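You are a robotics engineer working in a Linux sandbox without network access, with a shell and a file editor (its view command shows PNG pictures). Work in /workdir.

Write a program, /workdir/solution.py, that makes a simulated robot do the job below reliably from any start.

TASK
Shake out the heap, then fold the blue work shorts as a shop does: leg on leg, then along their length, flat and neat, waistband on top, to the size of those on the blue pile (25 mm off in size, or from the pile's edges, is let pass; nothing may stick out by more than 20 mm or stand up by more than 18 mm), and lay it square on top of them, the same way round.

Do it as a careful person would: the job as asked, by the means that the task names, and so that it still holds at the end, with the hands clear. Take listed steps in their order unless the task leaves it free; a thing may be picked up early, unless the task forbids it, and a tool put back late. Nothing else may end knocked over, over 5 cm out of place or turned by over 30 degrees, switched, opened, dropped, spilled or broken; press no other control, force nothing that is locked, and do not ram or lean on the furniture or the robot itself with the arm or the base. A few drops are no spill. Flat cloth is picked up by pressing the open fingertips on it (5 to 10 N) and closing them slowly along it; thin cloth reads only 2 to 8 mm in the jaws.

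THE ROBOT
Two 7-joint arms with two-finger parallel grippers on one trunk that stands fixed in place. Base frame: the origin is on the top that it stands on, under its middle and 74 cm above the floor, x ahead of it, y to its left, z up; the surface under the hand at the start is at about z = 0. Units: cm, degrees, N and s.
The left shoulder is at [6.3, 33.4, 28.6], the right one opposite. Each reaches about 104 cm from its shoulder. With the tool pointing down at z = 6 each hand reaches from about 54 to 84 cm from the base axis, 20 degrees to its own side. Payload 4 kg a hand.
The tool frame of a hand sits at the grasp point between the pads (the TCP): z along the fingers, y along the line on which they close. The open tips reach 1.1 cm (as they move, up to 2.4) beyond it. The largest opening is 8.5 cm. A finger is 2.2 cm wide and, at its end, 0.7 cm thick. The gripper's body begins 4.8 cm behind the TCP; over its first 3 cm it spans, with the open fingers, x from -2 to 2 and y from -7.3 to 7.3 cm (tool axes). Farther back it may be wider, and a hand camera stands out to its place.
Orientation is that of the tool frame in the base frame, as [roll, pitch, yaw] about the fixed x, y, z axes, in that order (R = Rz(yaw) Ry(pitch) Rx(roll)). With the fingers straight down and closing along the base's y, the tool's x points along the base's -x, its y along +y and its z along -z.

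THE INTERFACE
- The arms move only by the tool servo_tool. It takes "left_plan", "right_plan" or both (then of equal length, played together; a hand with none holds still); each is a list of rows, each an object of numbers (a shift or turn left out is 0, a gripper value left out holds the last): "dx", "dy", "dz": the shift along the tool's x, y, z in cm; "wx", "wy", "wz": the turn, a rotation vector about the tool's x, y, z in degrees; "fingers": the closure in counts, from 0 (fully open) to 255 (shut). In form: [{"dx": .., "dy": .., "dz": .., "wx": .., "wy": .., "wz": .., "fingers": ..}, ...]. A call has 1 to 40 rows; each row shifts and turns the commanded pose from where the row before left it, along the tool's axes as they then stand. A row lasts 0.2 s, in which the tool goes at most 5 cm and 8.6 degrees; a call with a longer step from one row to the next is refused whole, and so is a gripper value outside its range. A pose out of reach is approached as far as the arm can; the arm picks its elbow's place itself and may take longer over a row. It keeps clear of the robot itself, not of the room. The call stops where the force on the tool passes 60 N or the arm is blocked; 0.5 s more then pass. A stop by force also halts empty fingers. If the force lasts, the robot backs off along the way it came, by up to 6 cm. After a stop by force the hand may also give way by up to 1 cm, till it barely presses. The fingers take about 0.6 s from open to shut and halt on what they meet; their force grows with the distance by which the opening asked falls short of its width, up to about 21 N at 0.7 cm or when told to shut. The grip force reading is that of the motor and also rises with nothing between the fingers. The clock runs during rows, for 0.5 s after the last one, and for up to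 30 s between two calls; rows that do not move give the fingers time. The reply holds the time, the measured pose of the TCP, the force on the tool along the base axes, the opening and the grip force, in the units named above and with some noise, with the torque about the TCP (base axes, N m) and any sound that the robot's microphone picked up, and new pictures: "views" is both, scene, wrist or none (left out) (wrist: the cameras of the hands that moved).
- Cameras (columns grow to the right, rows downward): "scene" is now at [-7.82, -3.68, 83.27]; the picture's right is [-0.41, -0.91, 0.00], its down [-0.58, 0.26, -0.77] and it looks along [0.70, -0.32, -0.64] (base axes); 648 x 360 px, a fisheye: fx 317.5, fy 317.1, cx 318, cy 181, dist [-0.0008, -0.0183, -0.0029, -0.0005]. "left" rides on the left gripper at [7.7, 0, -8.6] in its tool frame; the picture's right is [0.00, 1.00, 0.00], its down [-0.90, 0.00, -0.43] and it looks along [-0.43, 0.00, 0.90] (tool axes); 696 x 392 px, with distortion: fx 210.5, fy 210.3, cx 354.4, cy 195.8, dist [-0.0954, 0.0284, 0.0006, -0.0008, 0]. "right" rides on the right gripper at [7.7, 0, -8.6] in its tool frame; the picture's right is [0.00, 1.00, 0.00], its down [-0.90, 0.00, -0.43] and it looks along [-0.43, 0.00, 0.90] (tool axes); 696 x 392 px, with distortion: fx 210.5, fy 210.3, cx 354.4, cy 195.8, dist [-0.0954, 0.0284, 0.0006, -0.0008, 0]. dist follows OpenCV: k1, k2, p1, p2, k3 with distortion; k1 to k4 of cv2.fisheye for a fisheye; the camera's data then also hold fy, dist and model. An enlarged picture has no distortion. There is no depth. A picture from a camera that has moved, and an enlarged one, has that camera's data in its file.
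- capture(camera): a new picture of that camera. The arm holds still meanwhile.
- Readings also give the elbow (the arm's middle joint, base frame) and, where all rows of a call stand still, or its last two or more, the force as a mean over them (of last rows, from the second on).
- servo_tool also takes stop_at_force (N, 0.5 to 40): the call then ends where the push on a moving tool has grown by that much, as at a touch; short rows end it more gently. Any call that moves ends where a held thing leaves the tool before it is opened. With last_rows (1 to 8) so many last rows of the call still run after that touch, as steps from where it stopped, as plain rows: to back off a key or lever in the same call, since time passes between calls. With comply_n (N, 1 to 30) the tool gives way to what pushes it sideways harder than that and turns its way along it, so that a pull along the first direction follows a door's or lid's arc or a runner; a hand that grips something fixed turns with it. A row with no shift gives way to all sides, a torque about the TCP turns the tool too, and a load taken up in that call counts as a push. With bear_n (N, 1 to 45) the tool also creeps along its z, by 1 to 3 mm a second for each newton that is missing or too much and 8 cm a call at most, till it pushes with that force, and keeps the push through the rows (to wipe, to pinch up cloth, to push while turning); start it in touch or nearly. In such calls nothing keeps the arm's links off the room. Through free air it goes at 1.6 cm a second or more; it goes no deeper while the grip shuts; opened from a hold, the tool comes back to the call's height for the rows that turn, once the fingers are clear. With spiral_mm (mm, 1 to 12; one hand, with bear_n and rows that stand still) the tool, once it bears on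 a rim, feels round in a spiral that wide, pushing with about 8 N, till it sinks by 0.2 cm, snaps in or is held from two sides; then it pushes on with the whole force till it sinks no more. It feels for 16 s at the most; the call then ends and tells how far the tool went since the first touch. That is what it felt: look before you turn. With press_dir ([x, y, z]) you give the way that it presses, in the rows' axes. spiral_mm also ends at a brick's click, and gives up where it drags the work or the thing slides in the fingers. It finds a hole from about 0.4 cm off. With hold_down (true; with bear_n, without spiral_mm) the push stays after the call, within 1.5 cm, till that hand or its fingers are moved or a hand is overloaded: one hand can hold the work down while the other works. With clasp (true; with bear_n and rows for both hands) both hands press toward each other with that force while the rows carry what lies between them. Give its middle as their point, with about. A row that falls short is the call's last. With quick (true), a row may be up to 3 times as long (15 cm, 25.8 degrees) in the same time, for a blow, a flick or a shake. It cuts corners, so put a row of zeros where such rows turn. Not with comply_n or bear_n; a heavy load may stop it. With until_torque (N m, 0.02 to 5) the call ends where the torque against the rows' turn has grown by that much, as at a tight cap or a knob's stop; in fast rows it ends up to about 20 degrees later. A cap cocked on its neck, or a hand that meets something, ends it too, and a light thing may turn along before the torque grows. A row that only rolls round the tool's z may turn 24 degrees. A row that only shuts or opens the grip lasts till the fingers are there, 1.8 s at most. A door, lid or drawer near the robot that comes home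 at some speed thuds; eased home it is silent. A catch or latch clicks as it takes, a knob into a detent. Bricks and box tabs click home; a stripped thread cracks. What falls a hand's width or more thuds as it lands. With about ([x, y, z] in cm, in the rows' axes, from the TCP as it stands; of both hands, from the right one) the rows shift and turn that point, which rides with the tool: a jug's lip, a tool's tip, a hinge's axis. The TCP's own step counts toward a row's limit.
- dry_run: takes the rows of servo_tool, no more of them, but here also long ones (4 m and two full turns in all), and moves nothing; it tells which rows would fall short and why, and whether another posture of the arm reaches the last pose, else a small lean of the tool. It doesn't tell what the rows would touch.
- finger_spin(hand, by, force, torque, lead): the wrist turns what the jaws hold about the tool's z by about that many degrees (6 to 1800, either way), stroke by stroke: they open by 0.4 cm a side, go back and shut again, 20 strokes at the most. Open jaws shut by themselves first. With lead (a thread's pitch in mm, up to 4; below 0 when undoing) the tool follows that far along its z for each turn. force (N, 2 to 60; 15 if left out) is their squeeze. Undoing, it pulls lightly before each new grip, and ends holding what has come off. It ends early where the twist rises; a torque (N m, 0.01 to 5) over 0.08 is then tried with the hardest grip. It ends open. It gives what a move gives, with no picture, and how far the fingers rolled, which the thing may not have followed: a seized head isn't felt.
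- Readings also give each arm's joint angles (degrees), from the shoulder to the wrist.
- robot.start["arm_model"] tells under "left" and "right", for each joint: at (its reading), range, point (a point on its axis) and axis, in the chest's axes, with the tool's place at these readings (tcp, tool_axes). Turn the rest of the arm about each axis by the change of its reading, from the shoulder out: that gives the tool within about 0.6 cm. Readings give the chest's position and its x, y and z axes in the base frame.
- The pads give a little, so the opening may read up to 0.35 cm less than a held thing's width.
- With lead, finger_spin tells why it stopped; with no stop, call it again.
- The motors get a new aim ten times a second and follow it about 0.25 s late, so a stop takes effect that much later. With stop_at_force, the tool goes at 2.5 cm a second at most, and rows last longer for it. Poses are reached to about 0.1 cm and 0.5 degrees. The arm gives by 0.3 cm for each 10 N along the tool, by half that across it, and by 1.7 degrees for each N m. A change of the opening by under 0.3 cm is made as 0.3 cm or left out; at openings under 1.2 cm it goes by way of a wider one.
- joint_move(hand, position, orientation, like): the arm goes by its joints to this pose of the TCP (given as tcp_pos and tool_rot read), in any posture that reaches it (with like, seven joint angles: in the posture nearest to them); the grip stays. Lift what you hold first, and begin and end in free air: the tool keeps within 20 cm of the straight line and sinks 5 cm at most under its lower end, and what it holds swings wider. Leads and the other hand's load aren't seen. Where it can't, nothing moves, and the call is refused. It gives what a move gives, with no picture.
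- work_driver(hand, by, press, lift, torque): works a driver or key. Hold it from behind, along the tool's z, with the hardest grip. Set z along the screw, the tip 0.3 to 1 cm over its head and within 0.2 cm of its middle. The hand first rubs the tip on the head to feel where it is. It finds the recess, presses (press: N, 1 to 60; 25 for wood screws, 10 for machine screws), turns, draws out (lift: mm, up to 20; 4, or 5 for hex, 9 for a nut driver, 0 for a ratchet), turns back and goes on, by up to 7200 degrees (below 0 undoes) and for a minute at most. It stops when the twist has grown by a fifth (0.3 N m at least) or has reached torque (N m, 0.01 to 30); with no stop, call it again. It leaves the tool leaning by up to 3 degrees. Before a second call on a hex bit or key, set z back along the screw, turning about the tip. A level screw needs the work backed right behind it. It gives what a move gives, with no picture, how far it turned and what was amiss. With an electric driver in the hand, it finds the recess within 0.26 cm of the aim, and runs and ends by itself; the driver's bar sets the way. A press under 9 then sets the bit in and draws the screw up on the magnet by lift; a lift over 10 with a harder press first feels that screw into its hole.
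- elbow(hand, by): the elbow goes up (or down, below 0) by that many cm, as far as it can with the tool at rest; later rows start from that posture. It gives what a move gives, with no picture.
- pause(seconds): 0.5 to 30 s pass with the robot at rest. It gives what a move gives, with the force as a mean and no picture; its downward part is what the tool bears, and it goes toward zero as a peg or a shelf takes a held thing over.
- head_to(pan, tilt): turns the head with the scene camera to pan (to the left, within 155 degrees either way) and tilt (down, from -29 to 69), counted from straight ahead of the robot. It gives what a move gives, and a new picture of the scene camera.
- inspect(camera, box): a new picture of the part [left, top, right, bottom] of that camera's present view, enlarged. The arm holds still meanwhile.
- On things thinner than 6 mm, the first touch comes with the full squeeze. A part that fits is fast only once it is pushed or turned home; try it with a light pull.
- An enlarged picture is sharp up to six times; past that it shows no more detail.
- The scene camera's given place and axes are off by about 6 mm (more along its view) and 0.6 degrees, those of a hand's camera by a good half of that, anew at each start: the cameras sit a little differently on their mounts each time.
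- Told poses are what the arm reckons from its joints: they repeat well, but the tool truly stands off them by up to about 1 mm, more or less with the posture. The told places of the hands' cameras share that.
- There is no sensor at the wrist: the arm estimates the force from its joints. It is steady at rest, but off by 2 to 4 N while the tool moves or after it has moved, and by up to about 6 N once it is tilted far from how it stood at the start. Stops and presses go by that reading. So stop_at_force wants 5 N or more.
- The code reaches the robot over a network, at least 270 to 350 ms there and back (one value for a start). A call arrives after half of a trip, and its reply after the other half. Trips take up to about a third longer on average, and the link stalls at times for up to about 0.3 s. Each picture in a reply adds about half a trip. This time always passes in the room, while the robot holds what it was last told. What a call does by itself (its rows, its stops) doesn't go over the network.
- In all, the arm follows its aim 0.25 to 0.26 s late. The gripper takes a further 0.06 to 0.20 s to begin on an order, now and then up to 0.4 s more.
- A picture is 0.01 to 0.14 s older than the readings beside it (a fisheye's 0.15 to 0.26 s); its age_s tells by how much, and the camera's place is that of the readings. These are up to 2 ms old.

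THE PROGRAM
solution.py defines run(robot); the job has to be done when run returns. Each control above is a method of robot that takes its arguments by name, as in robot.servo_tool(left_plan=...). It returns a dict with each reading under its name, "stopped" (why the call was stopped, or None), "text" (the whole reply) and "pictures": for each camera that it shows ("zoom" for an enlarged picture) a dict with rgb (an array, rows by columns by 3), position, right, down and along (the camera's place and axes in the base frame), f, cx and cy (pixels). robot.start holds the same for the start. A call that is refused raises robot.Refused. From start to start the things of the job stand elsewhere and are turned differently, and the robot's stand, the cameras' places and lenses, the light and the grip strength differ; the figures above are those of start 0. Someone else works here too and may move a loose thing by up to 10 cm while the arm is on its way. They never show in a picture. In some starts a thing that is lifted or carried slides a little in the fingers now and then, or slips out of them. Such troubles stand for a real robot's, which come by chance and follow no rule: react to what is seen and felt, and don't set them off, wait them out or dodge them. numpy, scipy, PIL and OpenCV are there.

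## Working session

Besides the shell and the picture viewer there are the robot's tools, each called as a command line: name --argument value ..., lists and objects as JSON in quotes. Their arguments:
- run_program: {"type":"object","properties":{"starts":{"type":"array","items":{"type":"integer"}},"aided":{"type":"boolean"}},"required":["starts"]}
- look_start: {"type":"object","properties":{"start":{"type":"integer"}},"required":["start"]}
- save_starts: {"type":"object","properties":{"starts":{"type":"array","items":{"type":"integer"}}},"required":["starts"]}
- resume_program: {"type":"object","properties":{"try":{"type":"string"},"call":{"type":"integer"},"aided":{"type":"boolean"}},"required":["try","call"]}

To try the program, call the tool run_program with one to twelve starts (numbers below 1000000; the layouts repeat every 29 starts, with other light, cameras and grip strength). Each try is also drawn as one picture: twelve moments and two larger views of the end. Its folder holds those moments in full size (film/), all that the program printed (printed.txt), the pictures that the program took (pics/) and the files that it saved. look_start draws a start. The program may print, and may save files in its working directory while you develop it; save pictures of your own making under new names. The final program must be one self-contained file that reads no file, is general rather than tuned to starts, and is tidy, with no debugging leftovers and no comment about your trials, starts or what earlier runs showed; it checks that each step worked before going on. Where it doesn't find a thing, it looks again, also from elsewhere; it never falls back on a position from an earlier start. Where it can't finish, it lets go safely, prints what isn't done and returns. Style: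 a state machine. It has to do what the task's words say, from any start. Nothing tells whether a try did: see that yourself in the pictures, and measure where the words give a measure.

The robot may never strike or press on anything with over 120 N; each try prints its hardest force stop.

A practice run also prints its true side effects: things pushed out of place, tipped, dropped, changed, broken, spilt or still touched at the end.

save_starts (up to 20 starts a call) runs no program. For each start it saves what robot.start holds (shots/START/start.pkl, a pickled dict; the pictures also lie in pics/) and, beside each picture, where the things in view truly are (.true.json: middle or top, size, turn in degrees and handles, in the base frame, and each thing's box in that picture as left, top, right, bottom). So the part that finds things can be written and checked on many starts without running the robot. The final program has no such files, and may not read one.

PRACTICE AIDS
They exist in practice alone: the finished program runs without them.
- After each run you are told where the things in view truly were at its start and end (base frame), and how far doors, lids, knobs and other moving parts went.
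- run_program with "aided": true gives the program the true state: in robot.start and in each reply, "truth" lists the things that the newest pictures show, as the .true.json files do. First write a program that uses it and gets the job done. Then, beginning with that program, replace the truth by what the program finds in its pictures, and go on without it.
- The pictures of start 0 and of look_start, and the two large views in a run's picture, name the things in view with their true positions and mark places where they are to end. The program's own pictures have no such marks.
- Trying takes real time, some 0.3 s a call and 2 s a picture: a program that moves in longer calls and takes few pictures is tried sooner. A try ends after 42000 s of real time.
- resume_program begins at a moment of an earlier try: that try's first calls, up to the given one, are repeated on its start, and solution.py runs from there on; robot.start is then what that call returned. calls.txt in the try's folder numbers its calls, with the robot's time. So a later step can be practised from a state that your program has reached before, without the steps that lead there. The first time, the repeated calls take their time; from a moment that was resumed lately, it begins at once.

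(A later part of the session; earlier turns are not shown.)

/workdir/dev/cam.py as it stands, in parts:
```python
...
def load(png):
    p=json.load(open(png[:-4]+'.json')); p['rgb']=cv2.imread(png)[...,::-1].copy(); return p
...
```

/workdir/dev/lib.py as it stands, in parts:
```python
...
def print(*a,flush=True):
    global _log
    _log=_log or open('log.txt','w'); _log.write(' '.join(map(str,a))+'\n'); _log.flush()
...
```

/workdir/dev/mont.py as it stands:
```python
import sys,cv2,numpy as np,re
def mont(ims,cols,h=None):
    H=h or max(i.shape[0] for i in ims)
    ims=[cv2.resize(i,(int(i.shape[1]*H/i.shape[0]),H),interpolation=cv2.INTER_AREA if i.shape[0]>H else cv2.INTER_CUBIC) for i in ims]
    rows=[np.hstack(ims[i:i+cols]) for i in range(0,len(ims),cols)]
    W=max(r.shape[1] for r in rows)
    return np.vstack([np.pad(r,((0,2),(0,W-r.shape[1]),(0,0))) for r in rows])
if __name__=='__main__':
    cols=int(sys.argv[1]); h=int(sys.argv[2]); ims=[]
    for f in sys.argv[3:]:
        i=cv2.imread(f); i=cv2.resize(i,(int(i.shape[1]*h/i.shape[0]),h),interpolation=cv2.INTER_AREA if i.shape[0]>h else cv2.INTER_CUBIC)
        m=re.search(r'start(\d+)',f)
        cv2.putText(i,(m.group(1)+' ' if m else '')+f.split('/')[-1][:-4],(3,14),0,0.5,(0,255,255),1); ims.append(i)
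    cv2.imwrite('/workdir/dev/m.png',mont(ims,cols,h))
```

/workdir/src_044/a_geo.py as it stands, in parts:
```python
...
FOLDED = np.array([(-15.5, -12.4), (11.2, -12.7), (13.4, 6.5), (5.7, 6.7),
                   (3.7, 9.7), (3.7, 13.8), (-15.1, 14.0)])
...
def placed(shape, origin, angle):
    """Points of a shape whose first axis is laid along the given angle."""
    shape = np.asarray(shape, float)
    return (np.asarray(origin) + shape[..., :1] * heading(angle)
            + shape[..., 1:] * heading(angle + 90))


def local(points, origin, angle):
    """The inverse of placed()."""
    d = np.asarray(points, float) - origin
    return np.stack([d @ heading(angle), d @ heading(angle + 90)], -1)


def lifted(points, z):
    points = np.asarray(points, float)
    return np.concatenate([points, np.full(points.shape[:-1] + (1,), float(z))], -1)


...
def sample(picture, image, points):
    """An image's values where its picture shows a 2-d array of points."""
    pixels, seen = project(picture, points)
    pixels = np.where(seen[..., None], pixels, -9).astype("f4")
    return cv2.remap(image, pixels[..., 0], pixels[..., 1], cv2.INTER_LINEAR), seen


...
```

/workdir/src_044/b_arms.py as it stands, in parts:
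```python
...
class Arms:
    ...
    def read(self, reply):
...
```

View /workdir/dev/m.png

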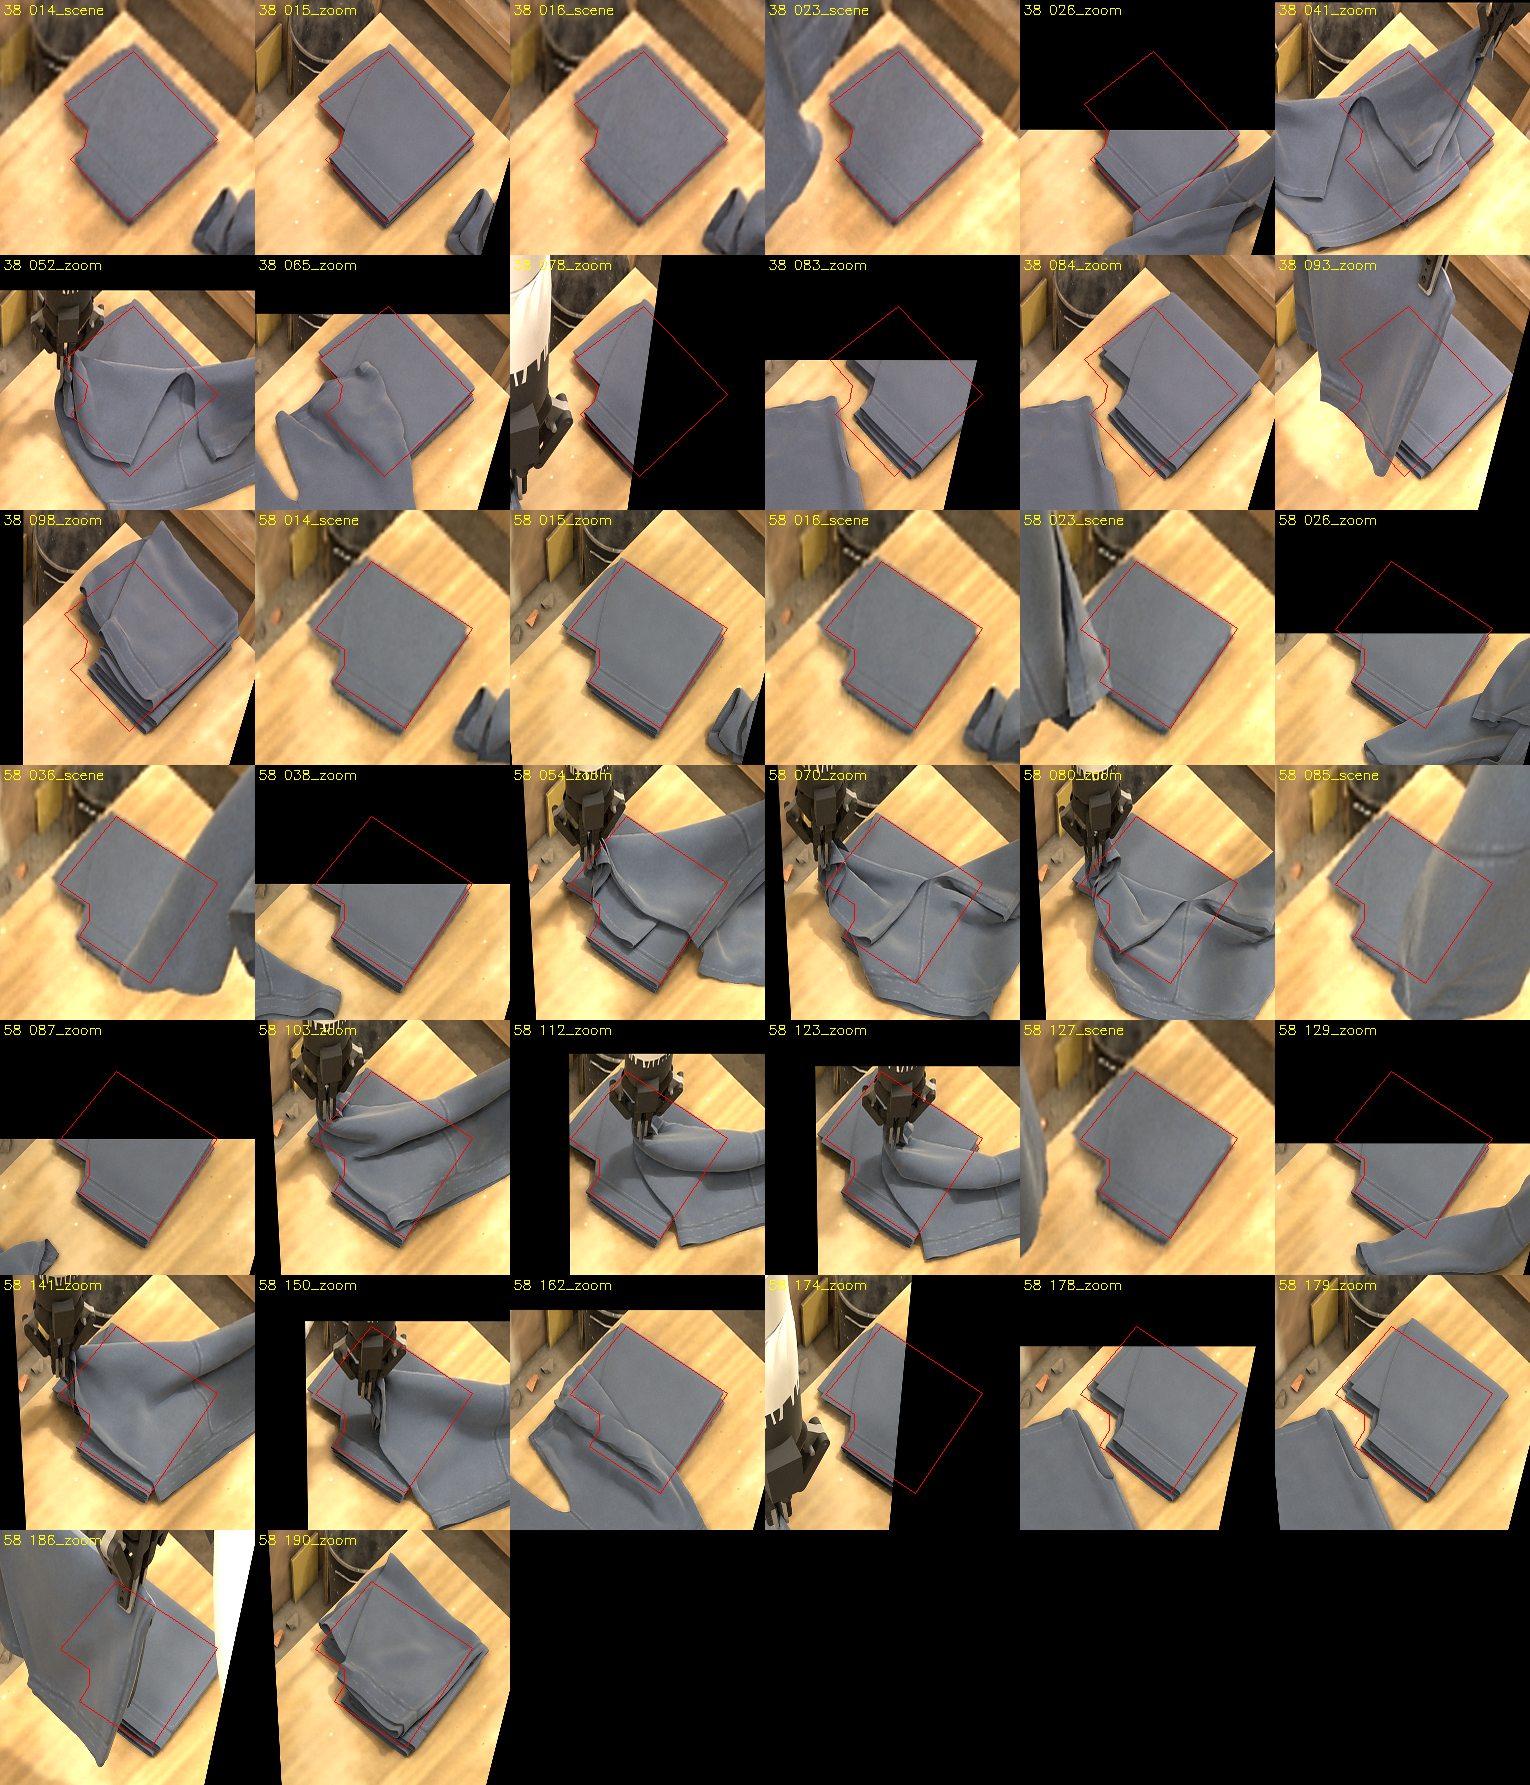

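```bash
cd /workdir; s=78; grep -nE "^pile|^plan" runs/044_start$s/log.txt; grep -n -B14 -A6 "SETBACK" runs/044_start$s/log.txt | grep -vE "^[0-9]+-   T" | cut -c1-330; sed -n 88,100p runs/044_start78/calls.txt
```

```text
4:pile 0.1 [ 58.5 -15.9] 46.0
5:pile 0.112 [ 58.3 -16.3] 45.5
6:plan left ([28.0, -20.0], 80.0, 5.3) ([29.0, 26.0], -80.0, 2.1) ([64.0, -24.0], 5.0, 3.6) ([34.0, 4.0], -80.0, 12.6) ([14.0, 15.0], -50.0, 23.1)
78-NOTE gap 4.0 at 41.6 0.4
79-== take_middle
80-pinch t 299.7 cpu 4287 | l [34.1,2.7,0.4,-79.7,0.2,-0.2] F[3,0,9] w0.73 J[46,39,-2,113,2,28,31] | r [41.3,-34.4,0.3,-80.0,0.5,0.1] F[2,0,8] w0.76 J[17,37,28,126,-40,26,-38]
81-lifted t 301.4 cpu 4316 | l [34.0,2.8,3.2,-79.7,-0.0,-0.0] F[1,-1,1] w0.73 J[46,35,-2,112,2,33,31] | r [41.2,-34.5,3.1,-80.1,0.3,0.1] F[0,0,-2] w0.26 J[21,33,32,125,-35,31,-42]
82-== take_middle
83-pinch t 319.7 cpu 4487 | l [34.4,1.8,0.3,-79.7,0.4,0.1] F[2,0,8] w0.69 J[47,39,-2,111,3,29,29] | r [40.9,-33.5,0.3,-79.5,0.4,0.2] F[0,1,7] w0.36 J[16,36,24,126,-36,24,-42]
84-lifted t 321.0 cpu 4511 | l [34.3,1.9,3.2,-79.7,0.3,0.2] F[2,0,1] w0.63 J[46,36,-2,111,3,34,29] | r [40.8,-33.5,3.1,-79.5,0.1,0.0] F[0,1,-4] w0.36 J[20,32,29,125,-32,30,-46]
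85-== lay_halved
86-carried t 324.9 cpu 4571 | l [35.4,27.0,37.9,-50.1,-14.0,3.0] F[2,0,0] w0.63 J[20,9,10,81,-1,104,41] | r [59.3,-1.5,38.0,-50.6,8.4,4.9] F[-1,1,-1] w0.36 J[39,39,26,35,-18,99,-74]
87-hhang t 328.3 cpu 4628 | l [35.4,26.9,37.9,-50.1,-14.0,3.0] F[3,-1,0] w0.63 J[19,9,9,81,-1,105,40] | r [59.3,-1.3,37.9,-50.2,8.3,5.1] F[0,1,-2] w0.36 J[38,39,24,35,-17,98,-74]
89-SHORT 2.6 time: 332.3 | left_tcp_pos: [18.74, 12.4, 3.95] | left_tool_rot: [-179.8, 10.6, -50.1] | left_ft_force: [3.1, -0.4, 1.6] | left_wrist_torque: [0.14, 0.46, 0.0] | left_width: 0.63 | left_grip_force: 36.3 | left_joint angles: [56.6, 30.9, 0.0, 133.8, -2.3, 25.9, -4.4] | left_elbow: [18.3, 15.21, 64.69] | right_tcp_pos
90-STOP stopped in row 1 (right hand): the force on the tool passed its limit at 72 N (the readings are from after the stop); the commanded pose is now the measured one
91:SETBACK a move was stopped: stopped in row 1 (right hand): the force on the tool passed its limit at 72 N (the readings are from after the stop); the commanded pose is now the measured one
92-setback t 333.5 cpu 4713 | l [18.5,12.8,1.7,-50.1,-7.3,8.4] F[1,0,1] w0.63 J[56,31,0,133,-2,27,-4] | r [43.0,-14.3,3.6,-49.5,2.3,2.1] F[-1,-1,5] w0.36 J[37,34,16,115,-20,30,-57]
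93-== recover
94-== shake_out
95-hang L 52.2 t 349.9 cpu 4976 | l [40.0,56.0,26.0,-0.0,0.0,0.3] F[1,0,1] w4.95 J[-33,15,1,93,0,72,34] | r [29.5,25.7,78.7,18.1,25.2,64.0] F[1,0,-5] w0.36 J[70,12,4,36,-3,63,-49]
97-== take_tail
--
202-show gap t 698.8 cpu 9250 | l [40.0,56.0,26.1,-0.0,-0.1,0.3] F[1,0,1] w4.03 J[-7,17,36,94,-10,73,45] | r [40.0,-55.9,25.7,0.0,0.0,-0.0] F[2,0,0] w3.93 J[-29,15,7,94,-2,71,36]
204-NOTE gap 3.2 at 41.4 0.4
205-== take_middle
206-pinch t 710.2 cpu 9299 | l [33.8,2.4,0.5,-80.6,0.6,-0.5] F[2,0,9] w0.53 J[49,38,2,114,-2,27,35] | r [40.0,-34.3,0.2,-80.5,-0.0,0.1] F[-1,0,7] w0.23 J[18,37,29,127,-42,26,-36]
207-== take_middle
208-pinch t 729.4 cpu 9414 | l [33.9,1.8,0.4,-80.3,0.2,-0.1] F[2,-2,8] w0.43 J[49,39,2,112,-2,29,34] | r [40.0,-33.4,0.2,-80.8,0.1,0.3] F[1,-2,7] w0.36 J[17,36,25,128,-39,24,-41]
209-lifted t 730.7 cpu 9430 | l [33.7,2.0,3.2,-80.3,-0.1,0.1] F[1,-1,1] w0.43 J[49,36,2,111,-2,33,34] | r [40.0,-33.4,3.2,-80.8,-0.1,0.4] F[1,0,-1] w0.36 J[21,32,30,126,-34,30,-45]
210-== lay_halved
211-carried t 734.0 cpu 9461 | l [35.4,26.8,38.0,-50.4,-13.7,3.0] F[2,-1,0] w0.43 J[24,9,16,81,-2,104,41] | r [58.8,-1.0,37.7,-50.7,8.2,4.8] F[-3,-1,-1] w0.36 J[40,39,29,36,-20,99,-74]
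212-hhang t 736.6 cpu 9487 | l [35.4,26.8,38.0,-50.5,-13.6,3.0] F[2,0,-1] w0.43 J[26,9,17,81,-2,104,42] | r [58.8,-1.0,37.8,-50.9,8.5,4.9] F[-1,-2,0] w0.36 J[41,39,30,36,-20,98,-74]
214-SHORT 2.7 time: 740.7 | left_tcp_pos: [18.66, 12.49, 3.89] | left_tool_rot: [-179.9, 9.8, -50.1] | left_ft_force: [2.3, 1.0, 2.8] | left_wrist_torque: [-0.08, 0.19, -0.11] | left_width: 0.43 | left_grip_force: 44.7 | left_joint angles: [59.3, 30.5, 3.4, 134.9, -6.4, 24.6, 0.0] | left_elbow: [17.39, 14.9, 64.8] | right_tcp_po
215-STOP stopped in row 1 (right hand): the force on the tool passed its limit at 213 N (the readings are from after the stop); the commanded pose is now the measured one
216:SETBACK a move was stopped: stopped in row 1 (right hand): the force on the tool passed its limit at 213 N (the readings are from after the stop); the commanded pose is now the measured one
217-setback t 741.9 cpu 9541 | l [18.4,12.8,1.6,-50.4,-6.5,7.7] F[1,-1,2] w0.43 J[59,31,3,134,-6,25,0] | r [41.8,-15.4,3.4,-50.6,0.5,0.4] F[-5,-1,26] w0.36 J[43,35,24,116,-25,33,-52]
218-== recover
88 301.4 s servo_tool
89 302.5 s servo_tool
90 305.6 s servo_tool
91 309.5 s servo_tool
92 314.3 s servo_tool
93 319.7 s servo_tool
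94 321.0 s servo_tool
95 324.9 s servo_tool
96 328.3 s servo_tool
97 328.6 s inspect
98 332.3 s servo_tool
99 333.5 s servo_tool
100 335.3 s servo_tool
```

```bash
cd /workdir; s=70; grep -nE "^pile|^plan" runs/044_start$s/log.txt; grep -n -B14 -A3 "SETBACK" runs/044_start$s/log.txt | grep -vE "^[0-9]+-   T" | cut -c1-900
```

```text
4:pile 0.084 [61.6 -7. ] 42.2
5:pile 0.099 [61.2 -7.5] 41.7
6:plan left ([30.0, -32.0], 90.0, 3.5) ([29.0, 22.0], -80.0, 2.3) ([66.0, -16.0], 10.0, 1.8) ([32.0, 10.0], -75.0, 8.2) ([16.0, -12.0], -70.0, 16.5)
79:pile 0.099 [61.2 -7.5] 41.7
240:pile 0.099 [61.2 -7.5] 41.7
72-carried t 246.5 cpu 3197 | l [39.3,-7.1,38.0,-73.8,0.2,-0.3] F[1,1,0] w0.56 J[44,31,-13,48,7,102,20] | r [52.6,-43.5,37.9,-73.6,-0.2,0.0] F[0,2,-3] w0.4 J[17,29,58,60,-25,102,-42]
73-hhang t 249.6 cpu 3238 | l [39.3,-7.1,38.0,-73.8,0.2,-0.3] F[2,0,-1] w0.56 J[44,31,-13,48,7,102,20] | r [52.6,-43.6,37.9,-73.6,-0.2,0.0] F[-1,2,0] w0.4 J[12,26,46,60,-19,100,-46]
75-== check_halved
76-NOTE halved 0.080 [ 16.  -11.5] -72.6 area 1170 seam [0.087 4.86  4.06 ]
77-show halved t 259.9 cpu 3328 | l [40.2,55.9,25.8,-0.2,-0.2,-0.2] F[0,1,1] w3.48 J[-19,16,20,93,-6,72,40] | r [40.1,-56.2,26.0,-0.2,-0.2,0.0] F[0,1,-2] w3.52 J[-10,17,33,93,-9,73,44]
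79-pile 0.099 [61.2 -7.5] 41.7
80-== take_cross_fold
81-fold [27.3  0.6] [47.2 28.5] 0.067
82-SHORT 16.1 time: 266.5 | left_tcp_pos: [50.45, -20.25, 15.8] | left_tool_rot: [-179.6, -21.8, 12.7] | left_ft_force: [1.3, 0.7, -1.3] | left_wrist_torque: [0.0, 0.18, -0.19] | left_width: 6.36 | left_grip_force: 0.1 | left_joint angles: [68.2, 56.4, 25.0, 49.7, -0.3, 68.3, -67.9] | left_elbow: [19.59, 0.49, 51.6] | left hand out of reach, approached as far as the arm can: row 13 (row 13: the arm would meet the other arm; short by 3.3 cm and 1.0 degrees) | right_tcp_pos: [29.45, -34.65, 15.82] | right_tool_rot: [179.8, 14.4, 12.3] | right_ft_force: [0.9, 1.4, -0.6] | right_wrist_torque: [-0.04, 0.35, -0.04] | right_width: 6.33 | right_grip_force: 0.1 | right_joint angles: [16.7, 14.1, 20.2, 125.2, -0.9, 55.3, 16.4] | right_elbow: [16.19, -30.51, 69.3] | right hand out of reach, approached as far as the arm can: row 13 (row 13: the arm would meet the other arm; short by 0.9 cm and 1.0 d
83-SHORT 16.2 time: 268.4 | left_tcp_pos: [50.21, -20.08, 15.8] | left_tool_rot: [-179.6, -21.8, 12.6] | left_ft_force: [2.6, 0.7, -1.6] | left_wrist_torque: [0.2, 0.22, -0.13] | left_width: 6.36 | left_grip_force: 0.1 | left_joint angles: [68.5, 55.9, 25.1, 50.8, -0.2, 67.8, -68.0] | left_elbow: [19.4, 0.59, 51.91] | left hand out of reach, approached as far as the arm can: row 1 (row 1: the arm would meet the other arm; short by 5.3 cm and 2.0 degrees) | right_tcp_pos: [29.43, -34.67, 15.82] | right_tool_rot: [179.8, 14.4, 12.3] | right_ft_force: [0.9, 1.6, -0.6] | right_wrist_torque: [-0.08, 0.35, -0.02] | right_width: 6.33 | right_grip_force: 0.1 | right_joint angles: [16.7, 14.1, 20.2, 125.2, -0.9, 55.3, 16.4] | right_elbow: [16.19, -30.51, 69.3] | right hand out of reach, approached as far as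 the arm can: row 1 (row 1: the arm would meet the other arm; short by 1.2 cm and 1.0 degre
84-SHORT 16.2 time: 269.6 | left_tcp_pos: [50.24, -20.06, 15.78] | left_tool_rot: [-179.6, -21.8, 12.7] | left_ft_force: [2.4, 0.8, -1.6] | left_wrist_torque: [0.19, 0.19, -0.12] | left_width: 6.36 | left_grip_force: 0.0 | left_joint angles: [68.5, 56.0, 25.0, 50.8, -0.2, 67.8, -68.0] | left_elbow: [19.4, 0.59, 51.91] | left hand out of reach, approached as far as the arm can: row 1 (row 1: the arm would meet the other arm; short by 5.3 cm and 2.0 degrees) | right_tcp_pos: [29.43, -34.67, 15.82] | right_tool_rot: [179.8, 14.4, 12.3] | right_ft_force: [0.9, 1.4, -0.6] | right_wrist_torque: [-0.04, 0.34, -0.03] | right_width: 6.33 | right_grip_force: 0.0 | right_joint angles: [16.7, 14.1, 20.2, 125.2, -0.9, 55.3, 16.4] | right_elbow: [16.19, -30.51, 69.3] | right hand out of reach, approached as far as the arm can: row 1 (row 1: the arm would meet the other arm; short by 1.2 cm and 1.0 deg
85-SHORT 16.1 time: 270.6 | left_tcp_pos: [50.13, -20.13, 15.8] | left_tool_rot: [-179.6, -21.8, 12.7] | left_ft_force: [2.5, 0.6, -1.4] | left_wrist_torque: [0.27, 0.33, -0.11] | left_width: 6.36 | left_grip_force: 0.1 | left_joint angles: [68.6, 56.0, 25.1, 50.6, -0.2, 67.9, -68.1] | left_elbow: [19.3, 0.6, 51.88] | left hand out of reach, approached as far as the arm can: row 1 (row 1: the arm would meet the other arm; short by 5.2 cm and 2.0 degrees) | right_tcp_pos: [29.43, -34.67, 15.82] | right_tool_rot: [179.8, 14.4, 12.3] | right_ft_force: [1.0, 1.5, -0.7] | right_wrist_torque: [-0.06, 0.36, -0.03] | right_width: 6.33 | right_grip_force: 0.0 | right_joint angles: [16.7, 14.1, 20.2, 125.2, -0.9, 55.3, 16.4] | right_elbow: [16.19, -30.51, 69.3] | right hand out of reach, approached as far as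 the arm can: row 1 (row 1: the arm would meet the other arm; short by 1.2 cm and 1.0 degre
86:SETBACK an arm can't get where it should
87-setback t 270.6 cpu 3339 | l [51.0,-19.9,13.6,12.8,21.2,5.2] F[2,1,-1] w6.36 J[69,56,25,51,0,68,-68] | r [28.8,-34.8,13.5,12.3,-14.0,-3.3] F[1,2,-1] w6.33 J[17,14,20,125,-1,55,16]
88-== recover
89-== take_heap
--
230-pinch t 747.5 cpu 8946 | l [32.4,9.6,0.4,-74.8,0.2,-0.3] F[1,1,8] w0.84 J[46,35,6,125,-10,21,43] | r [43.5,-27.4,0.3,-75.1,-0.1,-0.0] F[1,3,7] w0.4 J[26,38,25,120,-33,28,-52]
231-lifted t 748.7 cpu 8960 | l [32.3,9.7,3.2,-74.8,0.1,-0.1] F[2,0,-1] w0.76 J[46,30,7,124,-8,26,42] | r [43.3,-27.5,3.1,-75.1,-0.5,-0.1] F[2,0,-1] w0.4 J[29,35,28,119,-29,34,-55]
232-== lay_halved
233-carried t 751.5 cpu 8981 | l [39.2,-6.9,37.9,-71.4,-0.3,0.1] F[1,1,-1] w0.72 J[54,30,10,48,-5,102,24] | r [52.6,-43.9,38.0,-71.5,0.1,-0.2] F[2,1,-3] w0.4 J[7,25,37,60,-15,99,-47]
234-hhang t 753.8 cpu 8998 | l [39.2,-6.9,37.9,-71.4,-0.3,-0.1] F[1,2,-1] w0.72 J[54,30,9,48,-5,102,24] | r [52.6,-43.9,38.0,-71.5,0.1,-0.2] F[-1,1,-3] w0.4 J[-2,23,20,60,-8,98,-52]
236-== check_halved
237-NOTE halved 0.103 [ 17.  -10.6] -76.0 area 1204 seam [0.116 3.9   3.58 ]
238-show halved t 764.0 cpu 9051 | l [39.9,56.0,25.8,0.1,0.1,-0.1] F[1,1,0] w3.56 J[-2,18,44,94,-13,73,48] | r [40.0,-56.0,26.0,-0.2,-0.2,-0.2] F[2,0,-2] w3.52 J[-32,15,3,93,0,72,34]
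240-pile 0.099 [61.2 -7.5] 41.7
241-== take_cross_fold
242-fold [28.7  1.6] [46.2 31.6] 0.0
243-STOP stopped in row 14 (left hand): the arm was blocked (arm near the other arm); the commanded pose is now the measured one
244:SETBACK a move was stopped: stopped in row 14 (left hand): the arm was blocked (arm near the other arm); the commanded pose is now the measured one
245-setback t 770.1 cpu 9056 | l [52.6,-18.0,14.3,11.8,32.3,7.8] F[-1,-2,-2] w6.36 J[83,59,52,62,-14,59,-61] | r [29.8,-36.5,13.9,12.2,-12.5,-3.2] F[1,2,1] w6.33 J[-10,14,-8,124,7,55,10]
246-== recover
247-elbow left t 770.1 cpu 9056 | l [52.6,-18.0,14.3,11.8,32.3,7.8] F[-1,-2,-2] w6.36 J[83,59,52,62,-14,59,-61] | r [29.8,-36.5,13.9,12.2,-12.5,-3.2] F[1,2,1] w6.33 J[-10,14,-8,124,7,55,10]
```

```bash
cd /workdir; python3 dev/plan.py 0 9 12 20 22 19 25 1; cat dev/lay.py | head -30
```

```text
0 plan right ([29.0, -21.0], 70.0, 1.7) ([29.0, 6.0], -70.0, 1.0) ([71.0, -21.0], 15.0, 0.1) ([28.0, -18.0], 45.0, 3.3) ([28.0, -18.0], 25.0, 3.7)
9 plan right ([30.0, -6.0], 90.0, 1.6) ([32.0, 2.0], -70.0, 1.0) ([72.0, -14.0], 15.0, 0.0) ([24.0, -14.0], 25.0, 2.0) ([26.0, -21.0], 15.0, 2.3)
12 plan left ([28.0, -28.0], 80.0, 3.2) ([28.0, 15.0], -80.0, 2.1) ([66.0, -16.0], 10.0, 2.0) ([32.0, 10.0], -75.0, 7.3) ([16.0, -12.0], -70.0, 16.0)
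20 plan left ([28.0, -20.0], 80.0, 4.9) ([29.0, 24.0], -80.0, 2.2) ([64.0, -26.0], 5.0, 3.5) ([32.0, 4.0], -75.0, 13.5) ([14.0, 20.0], -60.0, 25.5)
22 plan right ([29.0, -21.0], 70.0, 1.9) ([32.0, 2.0], -70.0, 1.0) ([71.0, -24.0], 10.0, 0.0) ([28.0, -18.0], 45.0, 3.0) ([28.0, -20.0], 25.0, 3.3)
19 plan right ([29.0, -8.0], 70.0, 1.0) ([29.0, 26.0], -80.0, 3.0) ([77.0, 28.0], 10.0, 5.8) ([28.0, 3.0], 45.0, 9.3) ([42.0, -9.0], 45.0, 0.0)
25 plan right ([29.0, -8.0], 70.0, 1.0) ([29.0, 21.0], -80.0, 2.6) ([74.0, 16.0], -20.0, 6.3) ([28.0, -3.0], 45.0, 4.5) ([42.0, -15.0], 45.0, 0.1)
1 plan left ([29.0, -26.0], 40.0, 2.6) ([41.0, -4.0], -50.0, 2.3) ([66.0, -8.0], 15.0, 2.1) ([23.0, -3.0], -5.0, 4.3) ([18.0, -15.0], -35.0, 1.7)
2.513979434967041
import pickle, numpy as np, cv2
exec(open('/workdir/src/a_geo.py').read())
TB=pickle.load(open('/workdir/dev/tables.pkl','rb')); PL=pickle.load(open('/workdir/dev/piles.pkl','rb'))
def px(p): p=np.asarray(p,float); return np.round(np.stack([(90-p[...,1])*1.4,(105-p[...,0])*1.4],-1)).astype('i4')
def base(st):
    im=np.full((175,252,3),255,'u1')
    cv2.fillPoly(im,[px(TB.get(st,[(-20,-40),(75,-40),(75,40),(-20,40)]))],(150,200,230)); cv2.fillPoly(im,[px(placed(FOLDED,PL[st][:2],PL[st][2]))],(140,90,70))
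    for s in (33,-33,0): cv2.circle(im,tuple(px((6 if s else 0,s)).tolist()),7,(0,0,0),-1)
    for s in (33,-33): cv2.circle(im,tuple(px((6,s)).tolist()),int(70*1.4),(0,150,0),1)
    cv2.putText(im,str(st),(3,14),0,0.5,(0,0,255),1); return im
if __name__=='__main__':
    ims=[base(s) for s in range(29)]+[np.full((175,252,3),255,'u1')]
    cv2.imwrite('/workdir/dev/m.png',np.vstack([np.hstack(ims[i:i+6]) for i in range(0,30,6)]))
    for s in (0,9,12,20,22,19,25): print(s,np.round(TB[s]).tolist(),np.round(PL[s],1))
```

View /workdir/dev/m.png

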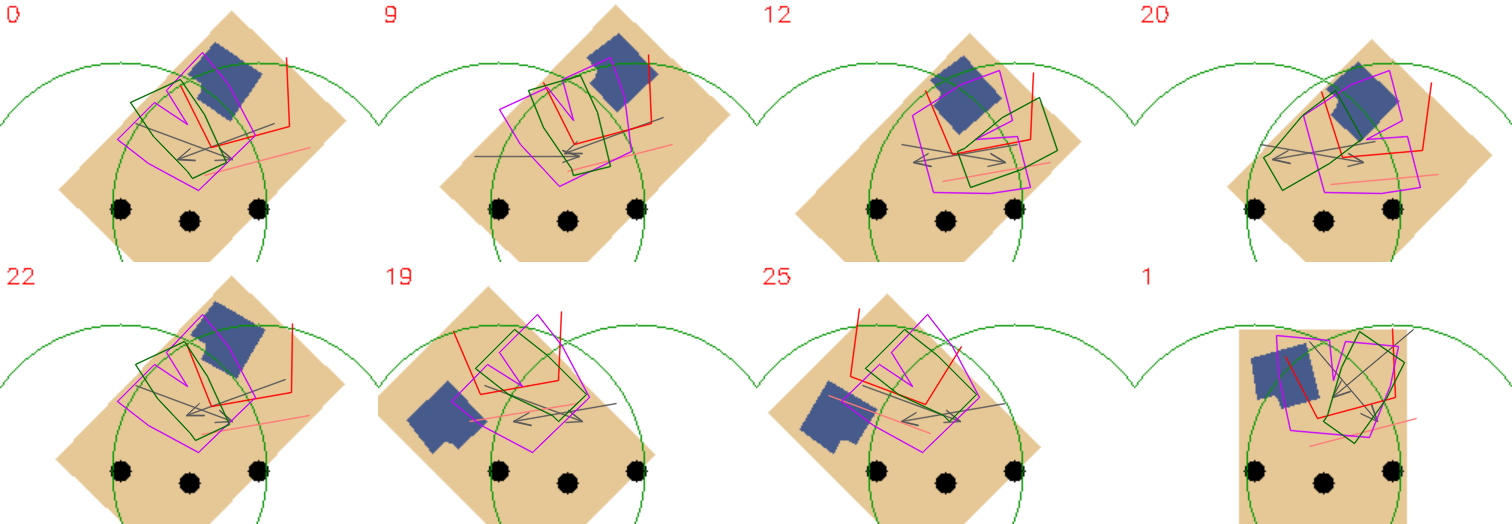

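```bash
cd /workdir; grep SHORT runs/044_start78/log.txt | tr '|' '\n' | grep -iE "reach|row|short" ; echo; grep -E "^plan|NOTE halved|^fold|FINAL final|SHORT|STOP" runs/043_start49/log.txt | cut -c1-250; grep -A9 "== lay_halved" runs/043_start49/log.txt | cut -c1-220; python3 dev/mont.py 4 380 runs/043_start49/v*halved.jpg runs/043_start49/v*done.jpg runs/044_start70/v*halved.jpg runs/044_start78/v*open.jpg runs/044_start70/v*open.jpg
```

```text
SHORT 2.6 time: 332.3 
SHORT 3.3 time: 397.3 
 right hand out of reach, approached as far as the arm can: row 7 (row 7: joint 6 at its end (1 is at the shoulder); short by 3.1 cm and 3.0 degrees) 
SHORT 2.9 time: 398.4 
 right hand out of reach, approached as far as the arm can: row 1 (row 1: joint 6 at its end (1 is at the shoulder); short by 2.8 cm and 3.0 degrees) 
SHORT 2.5 time: 399.5 
 right hand out of reach, approached as far as the arm can: row 1 (row 1: joint 6 at its end (1 is at the shoulder); short by 2.4 cm and 3.0 degrees) 
SHORT 2.3 time: 400.6 
 right hand out of reach, approached as far as the arm can: row 1 (row 1: joint 6 at its end (1 is at the shoulder); short by 0.8 cm and 1.0 degrees) 
SHORT 1.4 time: 403.0 
 right hand out of reach, approached as far as the arm can: row 1 (row 1: joint 6 at its end (1 is at the shoulder); short by 1.2 cm and 2.0 degrees) 
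SHORT 1.3 time: 404.1 
 right hand out of reach, approached as far as the arm can: row 1 (row 1: joint 6 at its end (1 is at the shoulder); short by 1.3 cm and 2.0 degrees) 
SHORT 1.2 time: 405.2 
 right hand out of reach, approached as far as the arm can: row 1 (row 1: joint 6 at its end (1 is at the shoulder); short by 1.1 cm and 1.0 degrees) 
SHORT 1.2 time: 406.3 
 right hand out of reach, approached as far as the arm can: row 1 (row 1: joint 6 at its end (1 is at the shoulder); short by 1.1 cm and 1.0 degrees) 
SHORT 2.7 time: 740.7 

plan left ([28.0, -20.0], 80.0, 5.6) ([29.0, 26.0], -80.0, 2.1) ([65.0, -24.0], 10.0, 3.4) ([34.0, 4.0], -80.0, 13.0) ([14.0, 22.0], -65.0, 18.1)
NOTE halved 0.069 [13.4 23.3] -68.9 area 1012 seam [0.086 5.18  3.58 ]
fold [26.3  0.8] [41.2 32.2] 0.0
FINAL final own [[12.9, 5.4], [15.0, 2.9], [3.4, 13.3], [0.7, 13.0], [-16.1, 13.8]] z [4.3, 3.4, 3.9, 3.3] top 5.5 quad [[11.0, -14.6], [13.8, 4.8], [-16.1, 13.8], [-15.4, -13.0]]
== lay_halved
carried t 344.9 cpu 7970 | l [36.5,28.9,38.1,-68.3,-13.0,2.0] F[1,-2,-1] w0.68 J[5,10,-4,80,1,104,60] | r [52.7,-6.1,37.9,111.5,0.2,-0.2] F[1,1,-2] w0.37 J[15,38,-43,41,26,107,69]
hhang t 347.4 cpu 7998 | l [36.5,28.8,38.1,-68.3,-12.9,2.2] F[2,-1,-4] w0.68 J[5,10,-4,80,1,104,60] | r [52.7,-6.2,37.9,111.4,0.2,-0.1] F[1,2,-2] w0.37 J[18,37,-34,41,21,106,71]
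   T [[51.5, -13.0, 14.4], [54.8, -11.7, 14.6], [35.9, 31.8, 20.7], [34.3, 30.7, 21.2]] neck [35.0, 32.2, 39.7] top 40.5 open 0.13 box [[56.6, -10.7], [36.5, 32.1], [33.7, 30.2], [51.5, -13.0]]
== check_halved
NOTE halved 0.069 [13.4 23.3] -68.9 area 1012 seam [0.086 5.18  3.58 ]
show halved t 358.6 cpu 8085 | l [40.3,55.8,25.8,-0.1,-0.3,0.1] F[0,-1,0] w3.57 J[-9,17,33,94,-9,73,44] | r [40.2,-55.9,26.2,0.2,0.0,-0.4] F[0,0,1] w3.47 J[-36,16,-3,92,1,72,33]
   T [[55.8, -7.3, 3.4], [56.2, -7.9, 5.8], [30.8, 29.8, 1.0], [30.0, 28.2, 0.2]] neck [13.1, 23.1, 1.0] top 7.0 open 0.45 box [[56.2, -7.9], [30.8, 29.8], [13.1, 23.1], [32.9, -19.3]]
pile 0.551 [42.9 -5. ] -20.6
pile 0.653 [41.6 -3.2] 141.0
```

View /workdir/dev/m.png

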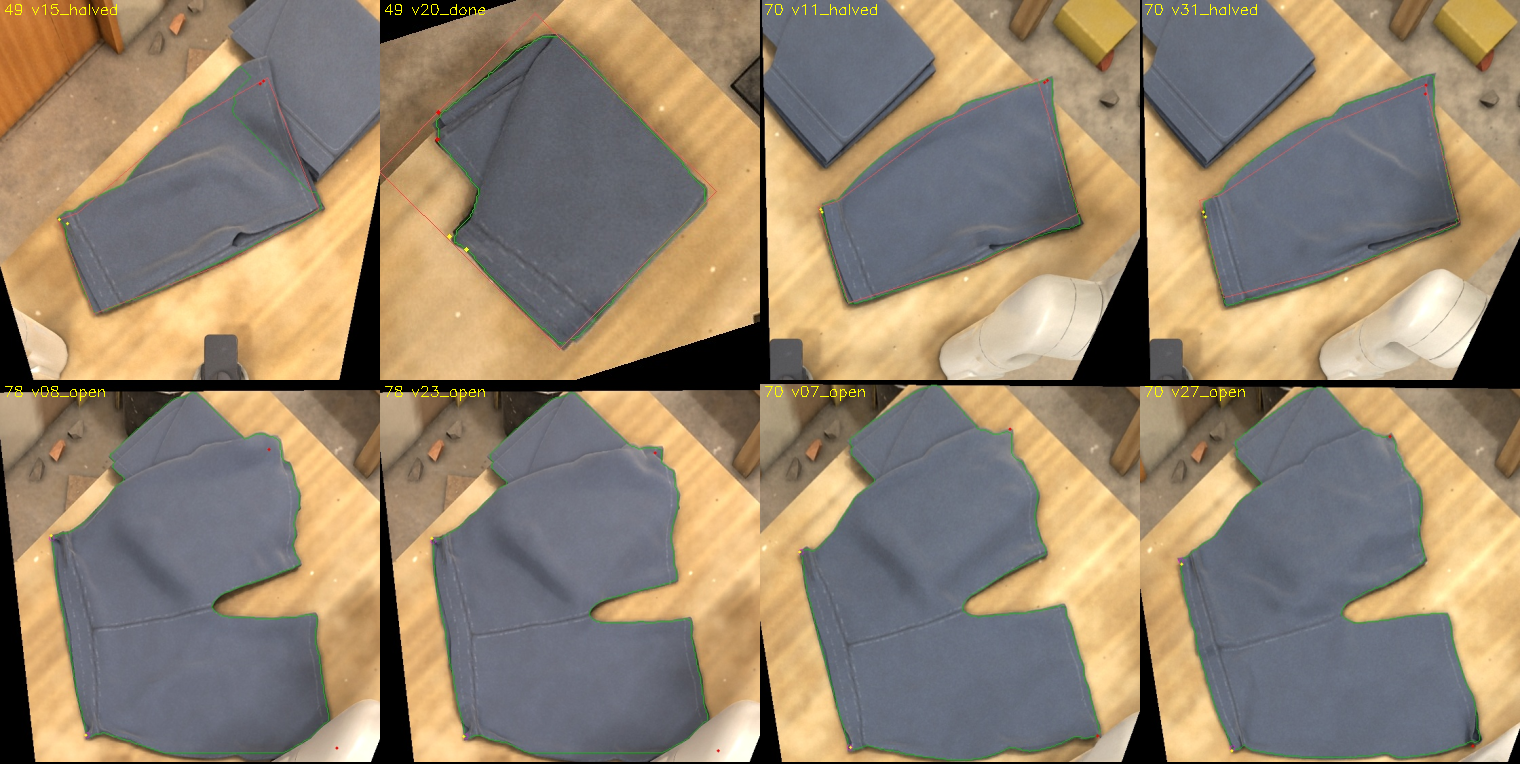

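View /workdir/runs/044_start78/film.png

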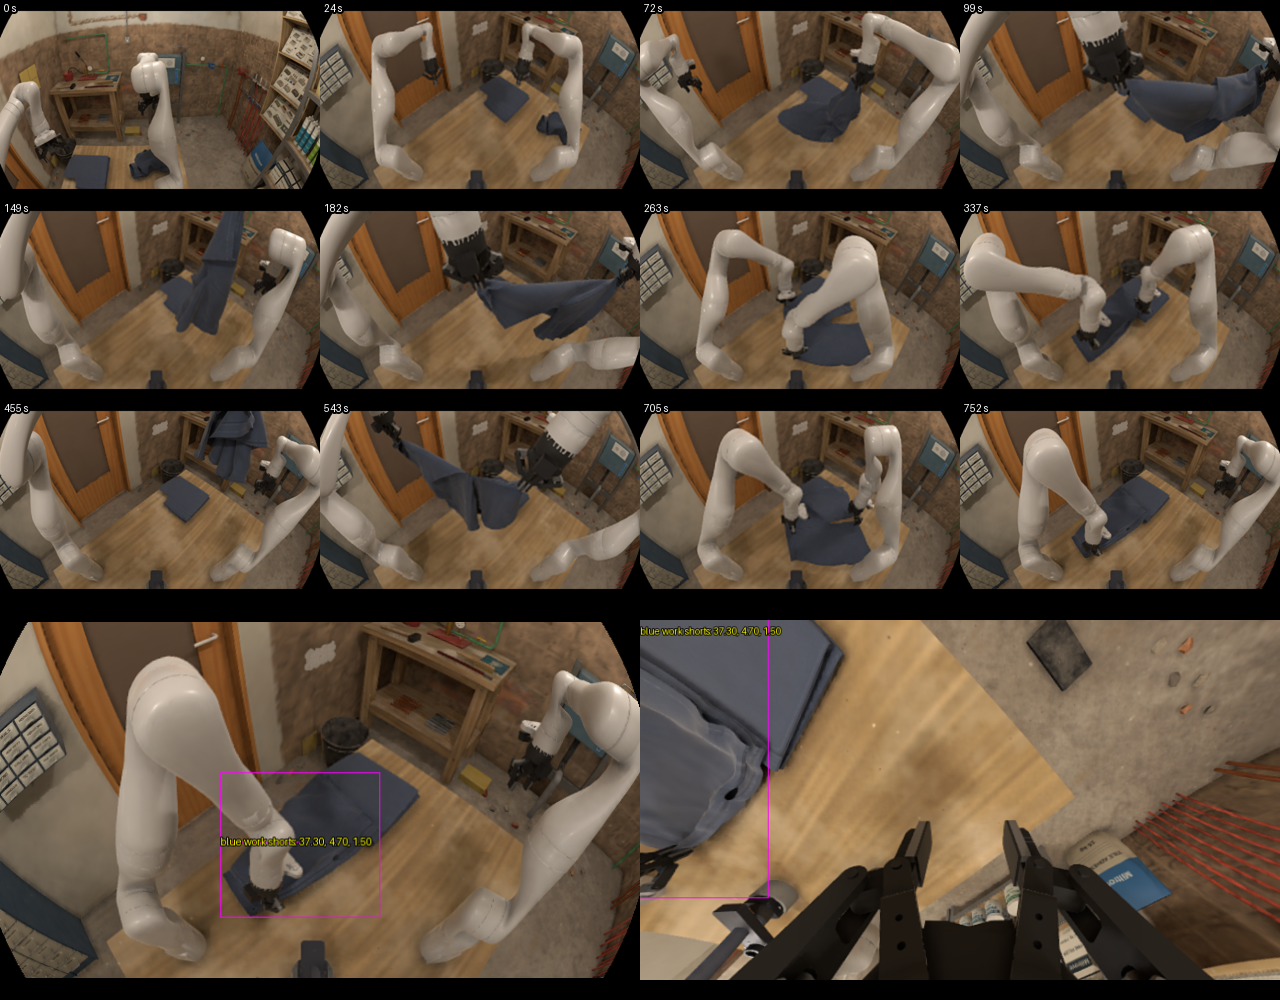

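```bash
cd /workdir; ls runs/044_start48/pics | head -40 | tr '\n' ' '; python3 - <<'E'
import json,glob
f=sorted(glob.glob('/workdir/shots/19/pics/*.true.json')+glob.glob('/workdir/shots/19/*.true.json')+glob.glob('/workdir/start0/pics/*.true.json'))
print(f)
for x in f[:3]: print(open(x).read()[:1800])
E
```

```text
000_left.json 000_left.png 000_right.json 000_right.png 000_scene.json 000_scene.png 005_scene.json 005_scene.png 007_zoom.json 007_zoom.png 008_zoom.json 008_zoom.png 011_zoom.json 011_zoom.png 012_zoom.json 012_zoom.png 014_scene.json 014_scene.png 015_scene.json 015_scene.png 016_scene.json 016_scene.png 017_scene.json 017_scene.png 018_zoom.json 018_zoom.png 020_left.json 020_left.png 021_zoom.json 021_zoom.png 024_scene.json 024_scene.png 031_scene.json 031_scene.png 034_zoom.json 034_zoom.png 044_scene.json 044_scene.png 046_zoom.json 046_zoom.png ['/workdir/shots/19/pics/000_left.true.json', '/workdir/shots/19/pics/000_right.true.json', '/workdir/shots/19/pics/000_scene.true.json']
{"time_s": 0.0, "things": [{"name": "blue work shorts", "centre": [63.7, 39.5, 3.2], "corners": [[79.9, 35.6, 4.3], [59.7, 49.7, 1.5], [48.2, 39.0, 1.0], [68.2, 24.8, 1.7]], "top_z": 9.5, "own_corners": [[57.6, 38.1, 0.1], [67.5, 33.0, 0.1], [67.4, 30.1, 2.6], [54.7, 34.9, 0.5]], "lies_open": 0.2, "neck": [69.9, 33.6, 4.5], "box": [217, 177, 327, 305]}, {"name": "folded blue work shorts", "centre": [28.7, 59.5, 2.4], "size": [31.7, 27.8, 1.6], "yaw": 135.0, "tilt": 0, "foot_top_z": [1.6, 3.2], "box": [234, -71, 497, 185]}, {"name": "folded blue work shorts", "centre": [30.0, 61.0, 0.8], "size": [31.7, 27.8, 1.6], "yaw": 132.0, "tilt": 0, "foot_top_z": [-0.3, 1.8], "box": [295, 79, 487, 185]}]}
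{"time_s": 0.0, "things": [{"name": "blue work shorts", "centre": [63.7, 39.5, 3.2], "corners": [[79.9, 35.6, 4.3], [59.7, 49.7, 1.5], [48.2, 39.0, 1.0], [68.2, 24.8, 1.7]], "top_z": 9.5, "own_corners": [[57.6, 38.1, 0.1], [67.5, 33.0, 0.1], [67.4, 30.1, 2.6], [54.7, 34.9, 0.5]], "lies_open": 0.2, "neck": [69.9, 33.6, 4.5], "box": [483, 204, 608, 297]}, {"name": "folded blue work shorts", "centre": [28.7, 59.5, 2.4], "size": [31.7, 27.8, 1.6], "yaw": 135.0, "tilt": 0, "foot_top_z": [1.6, 3.2], "box": [594, -197, 1253, 219]}, {"name": "folded blue work shorts", "centre": [30.0, 61.0, 0.8], "size": [31.7, 27.8, 1.6], "yaw": 132.0, "tilt": 0, "foot_top_z": [-0.3, 1.8], "box": [584, -185, 1245, 219]}]}
{"time_s": 0.0, "things": [{"name": "blue work shorts", "centre": [63.7, 39.5, 3.2], "corners": [[79.9, 35.6, 4.3], [59.7, 49.7, 1.5], [48.2, 39.0, 1.0], [68.2, 24.8, 1.7]], "top_z": 9.5, "own_corners": [[57.6, 38.1, 0.1], [67.5, 33.0, 0.1], [67.4, 30.1, 2.6], [54.7, 34.9, 0.5]], "lies_open": 0.2, "neck": [69.9, 33.6, 4.5], "box": [213, 285, 293, 359]}, {"name": "folded blue work shorts", "centre": [28.7, 59.5, 2.4], "size": [31.7, 27.8, 1.6], "yaw": 135.0, "tilt": 0, "foot_top_z": [1.6, 3.2], "box": [89, 316, 220, 429]}, {"name": "folded blue work shorts", "centre": [30.0, 61.0, 0.8], "size": [31.7, 27.8, 1.6], "yaw": 132.0, "tilt": 0, "foot_top_z": [-0.3, 1.8], "box": [140, 330, 220, 426]}]}
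```

```bash
cd /workdir; python3 - <<'E'
import sys; sys.path.insert(0,'dev'); import cam
exec(open('src/a_geo.py').read())
ims=[]
for f,c,a,c2,a2 in (('runs/044_start48/pics/021_zoom.png',(28.7,59.5),135,(30,61),132),('runs/044_start83/pics/019_zoom.png',(28.9,52.7),150,(30.5,53.8),147)):
    import glob,os
    if not os.path.exists(f): f=[g for g in sorted(glob.glob(os.path.dirname(f)+'/0[12]*_zoom.png')) if cam.load(g)['position'][2]<70][0]
    p=cam.load(f); R=0.06; u,v=np.meshgrid(np.arange(22,-22,-R),np.arange(-21,21,R))
    im,_=sample(p,p['rgb'],lifted(placed(np.stack([u,v],-1),c,a),3.2))
    def P(pts,col): cv2.polylines(im,[np.round(np.c_[(22-pts[:,0]),(pts[:,1]+21)]/R).astype('i4')],True,col,1)
    B=np.array([(-15.85,-13.9),(15.85,-13.9),(15.85,13.9),(-15.85,13.9)])
    P(B,(255,0,0)); P(FOLDED,(0,255,0)); P(local(placed(B,c2,a2),c,a),(255,255,0)); ims.append(im)
cv2.imwrite('dev/m.png',np.hstack(ims)[...,::-1])
E
```

```text
(no output)
```

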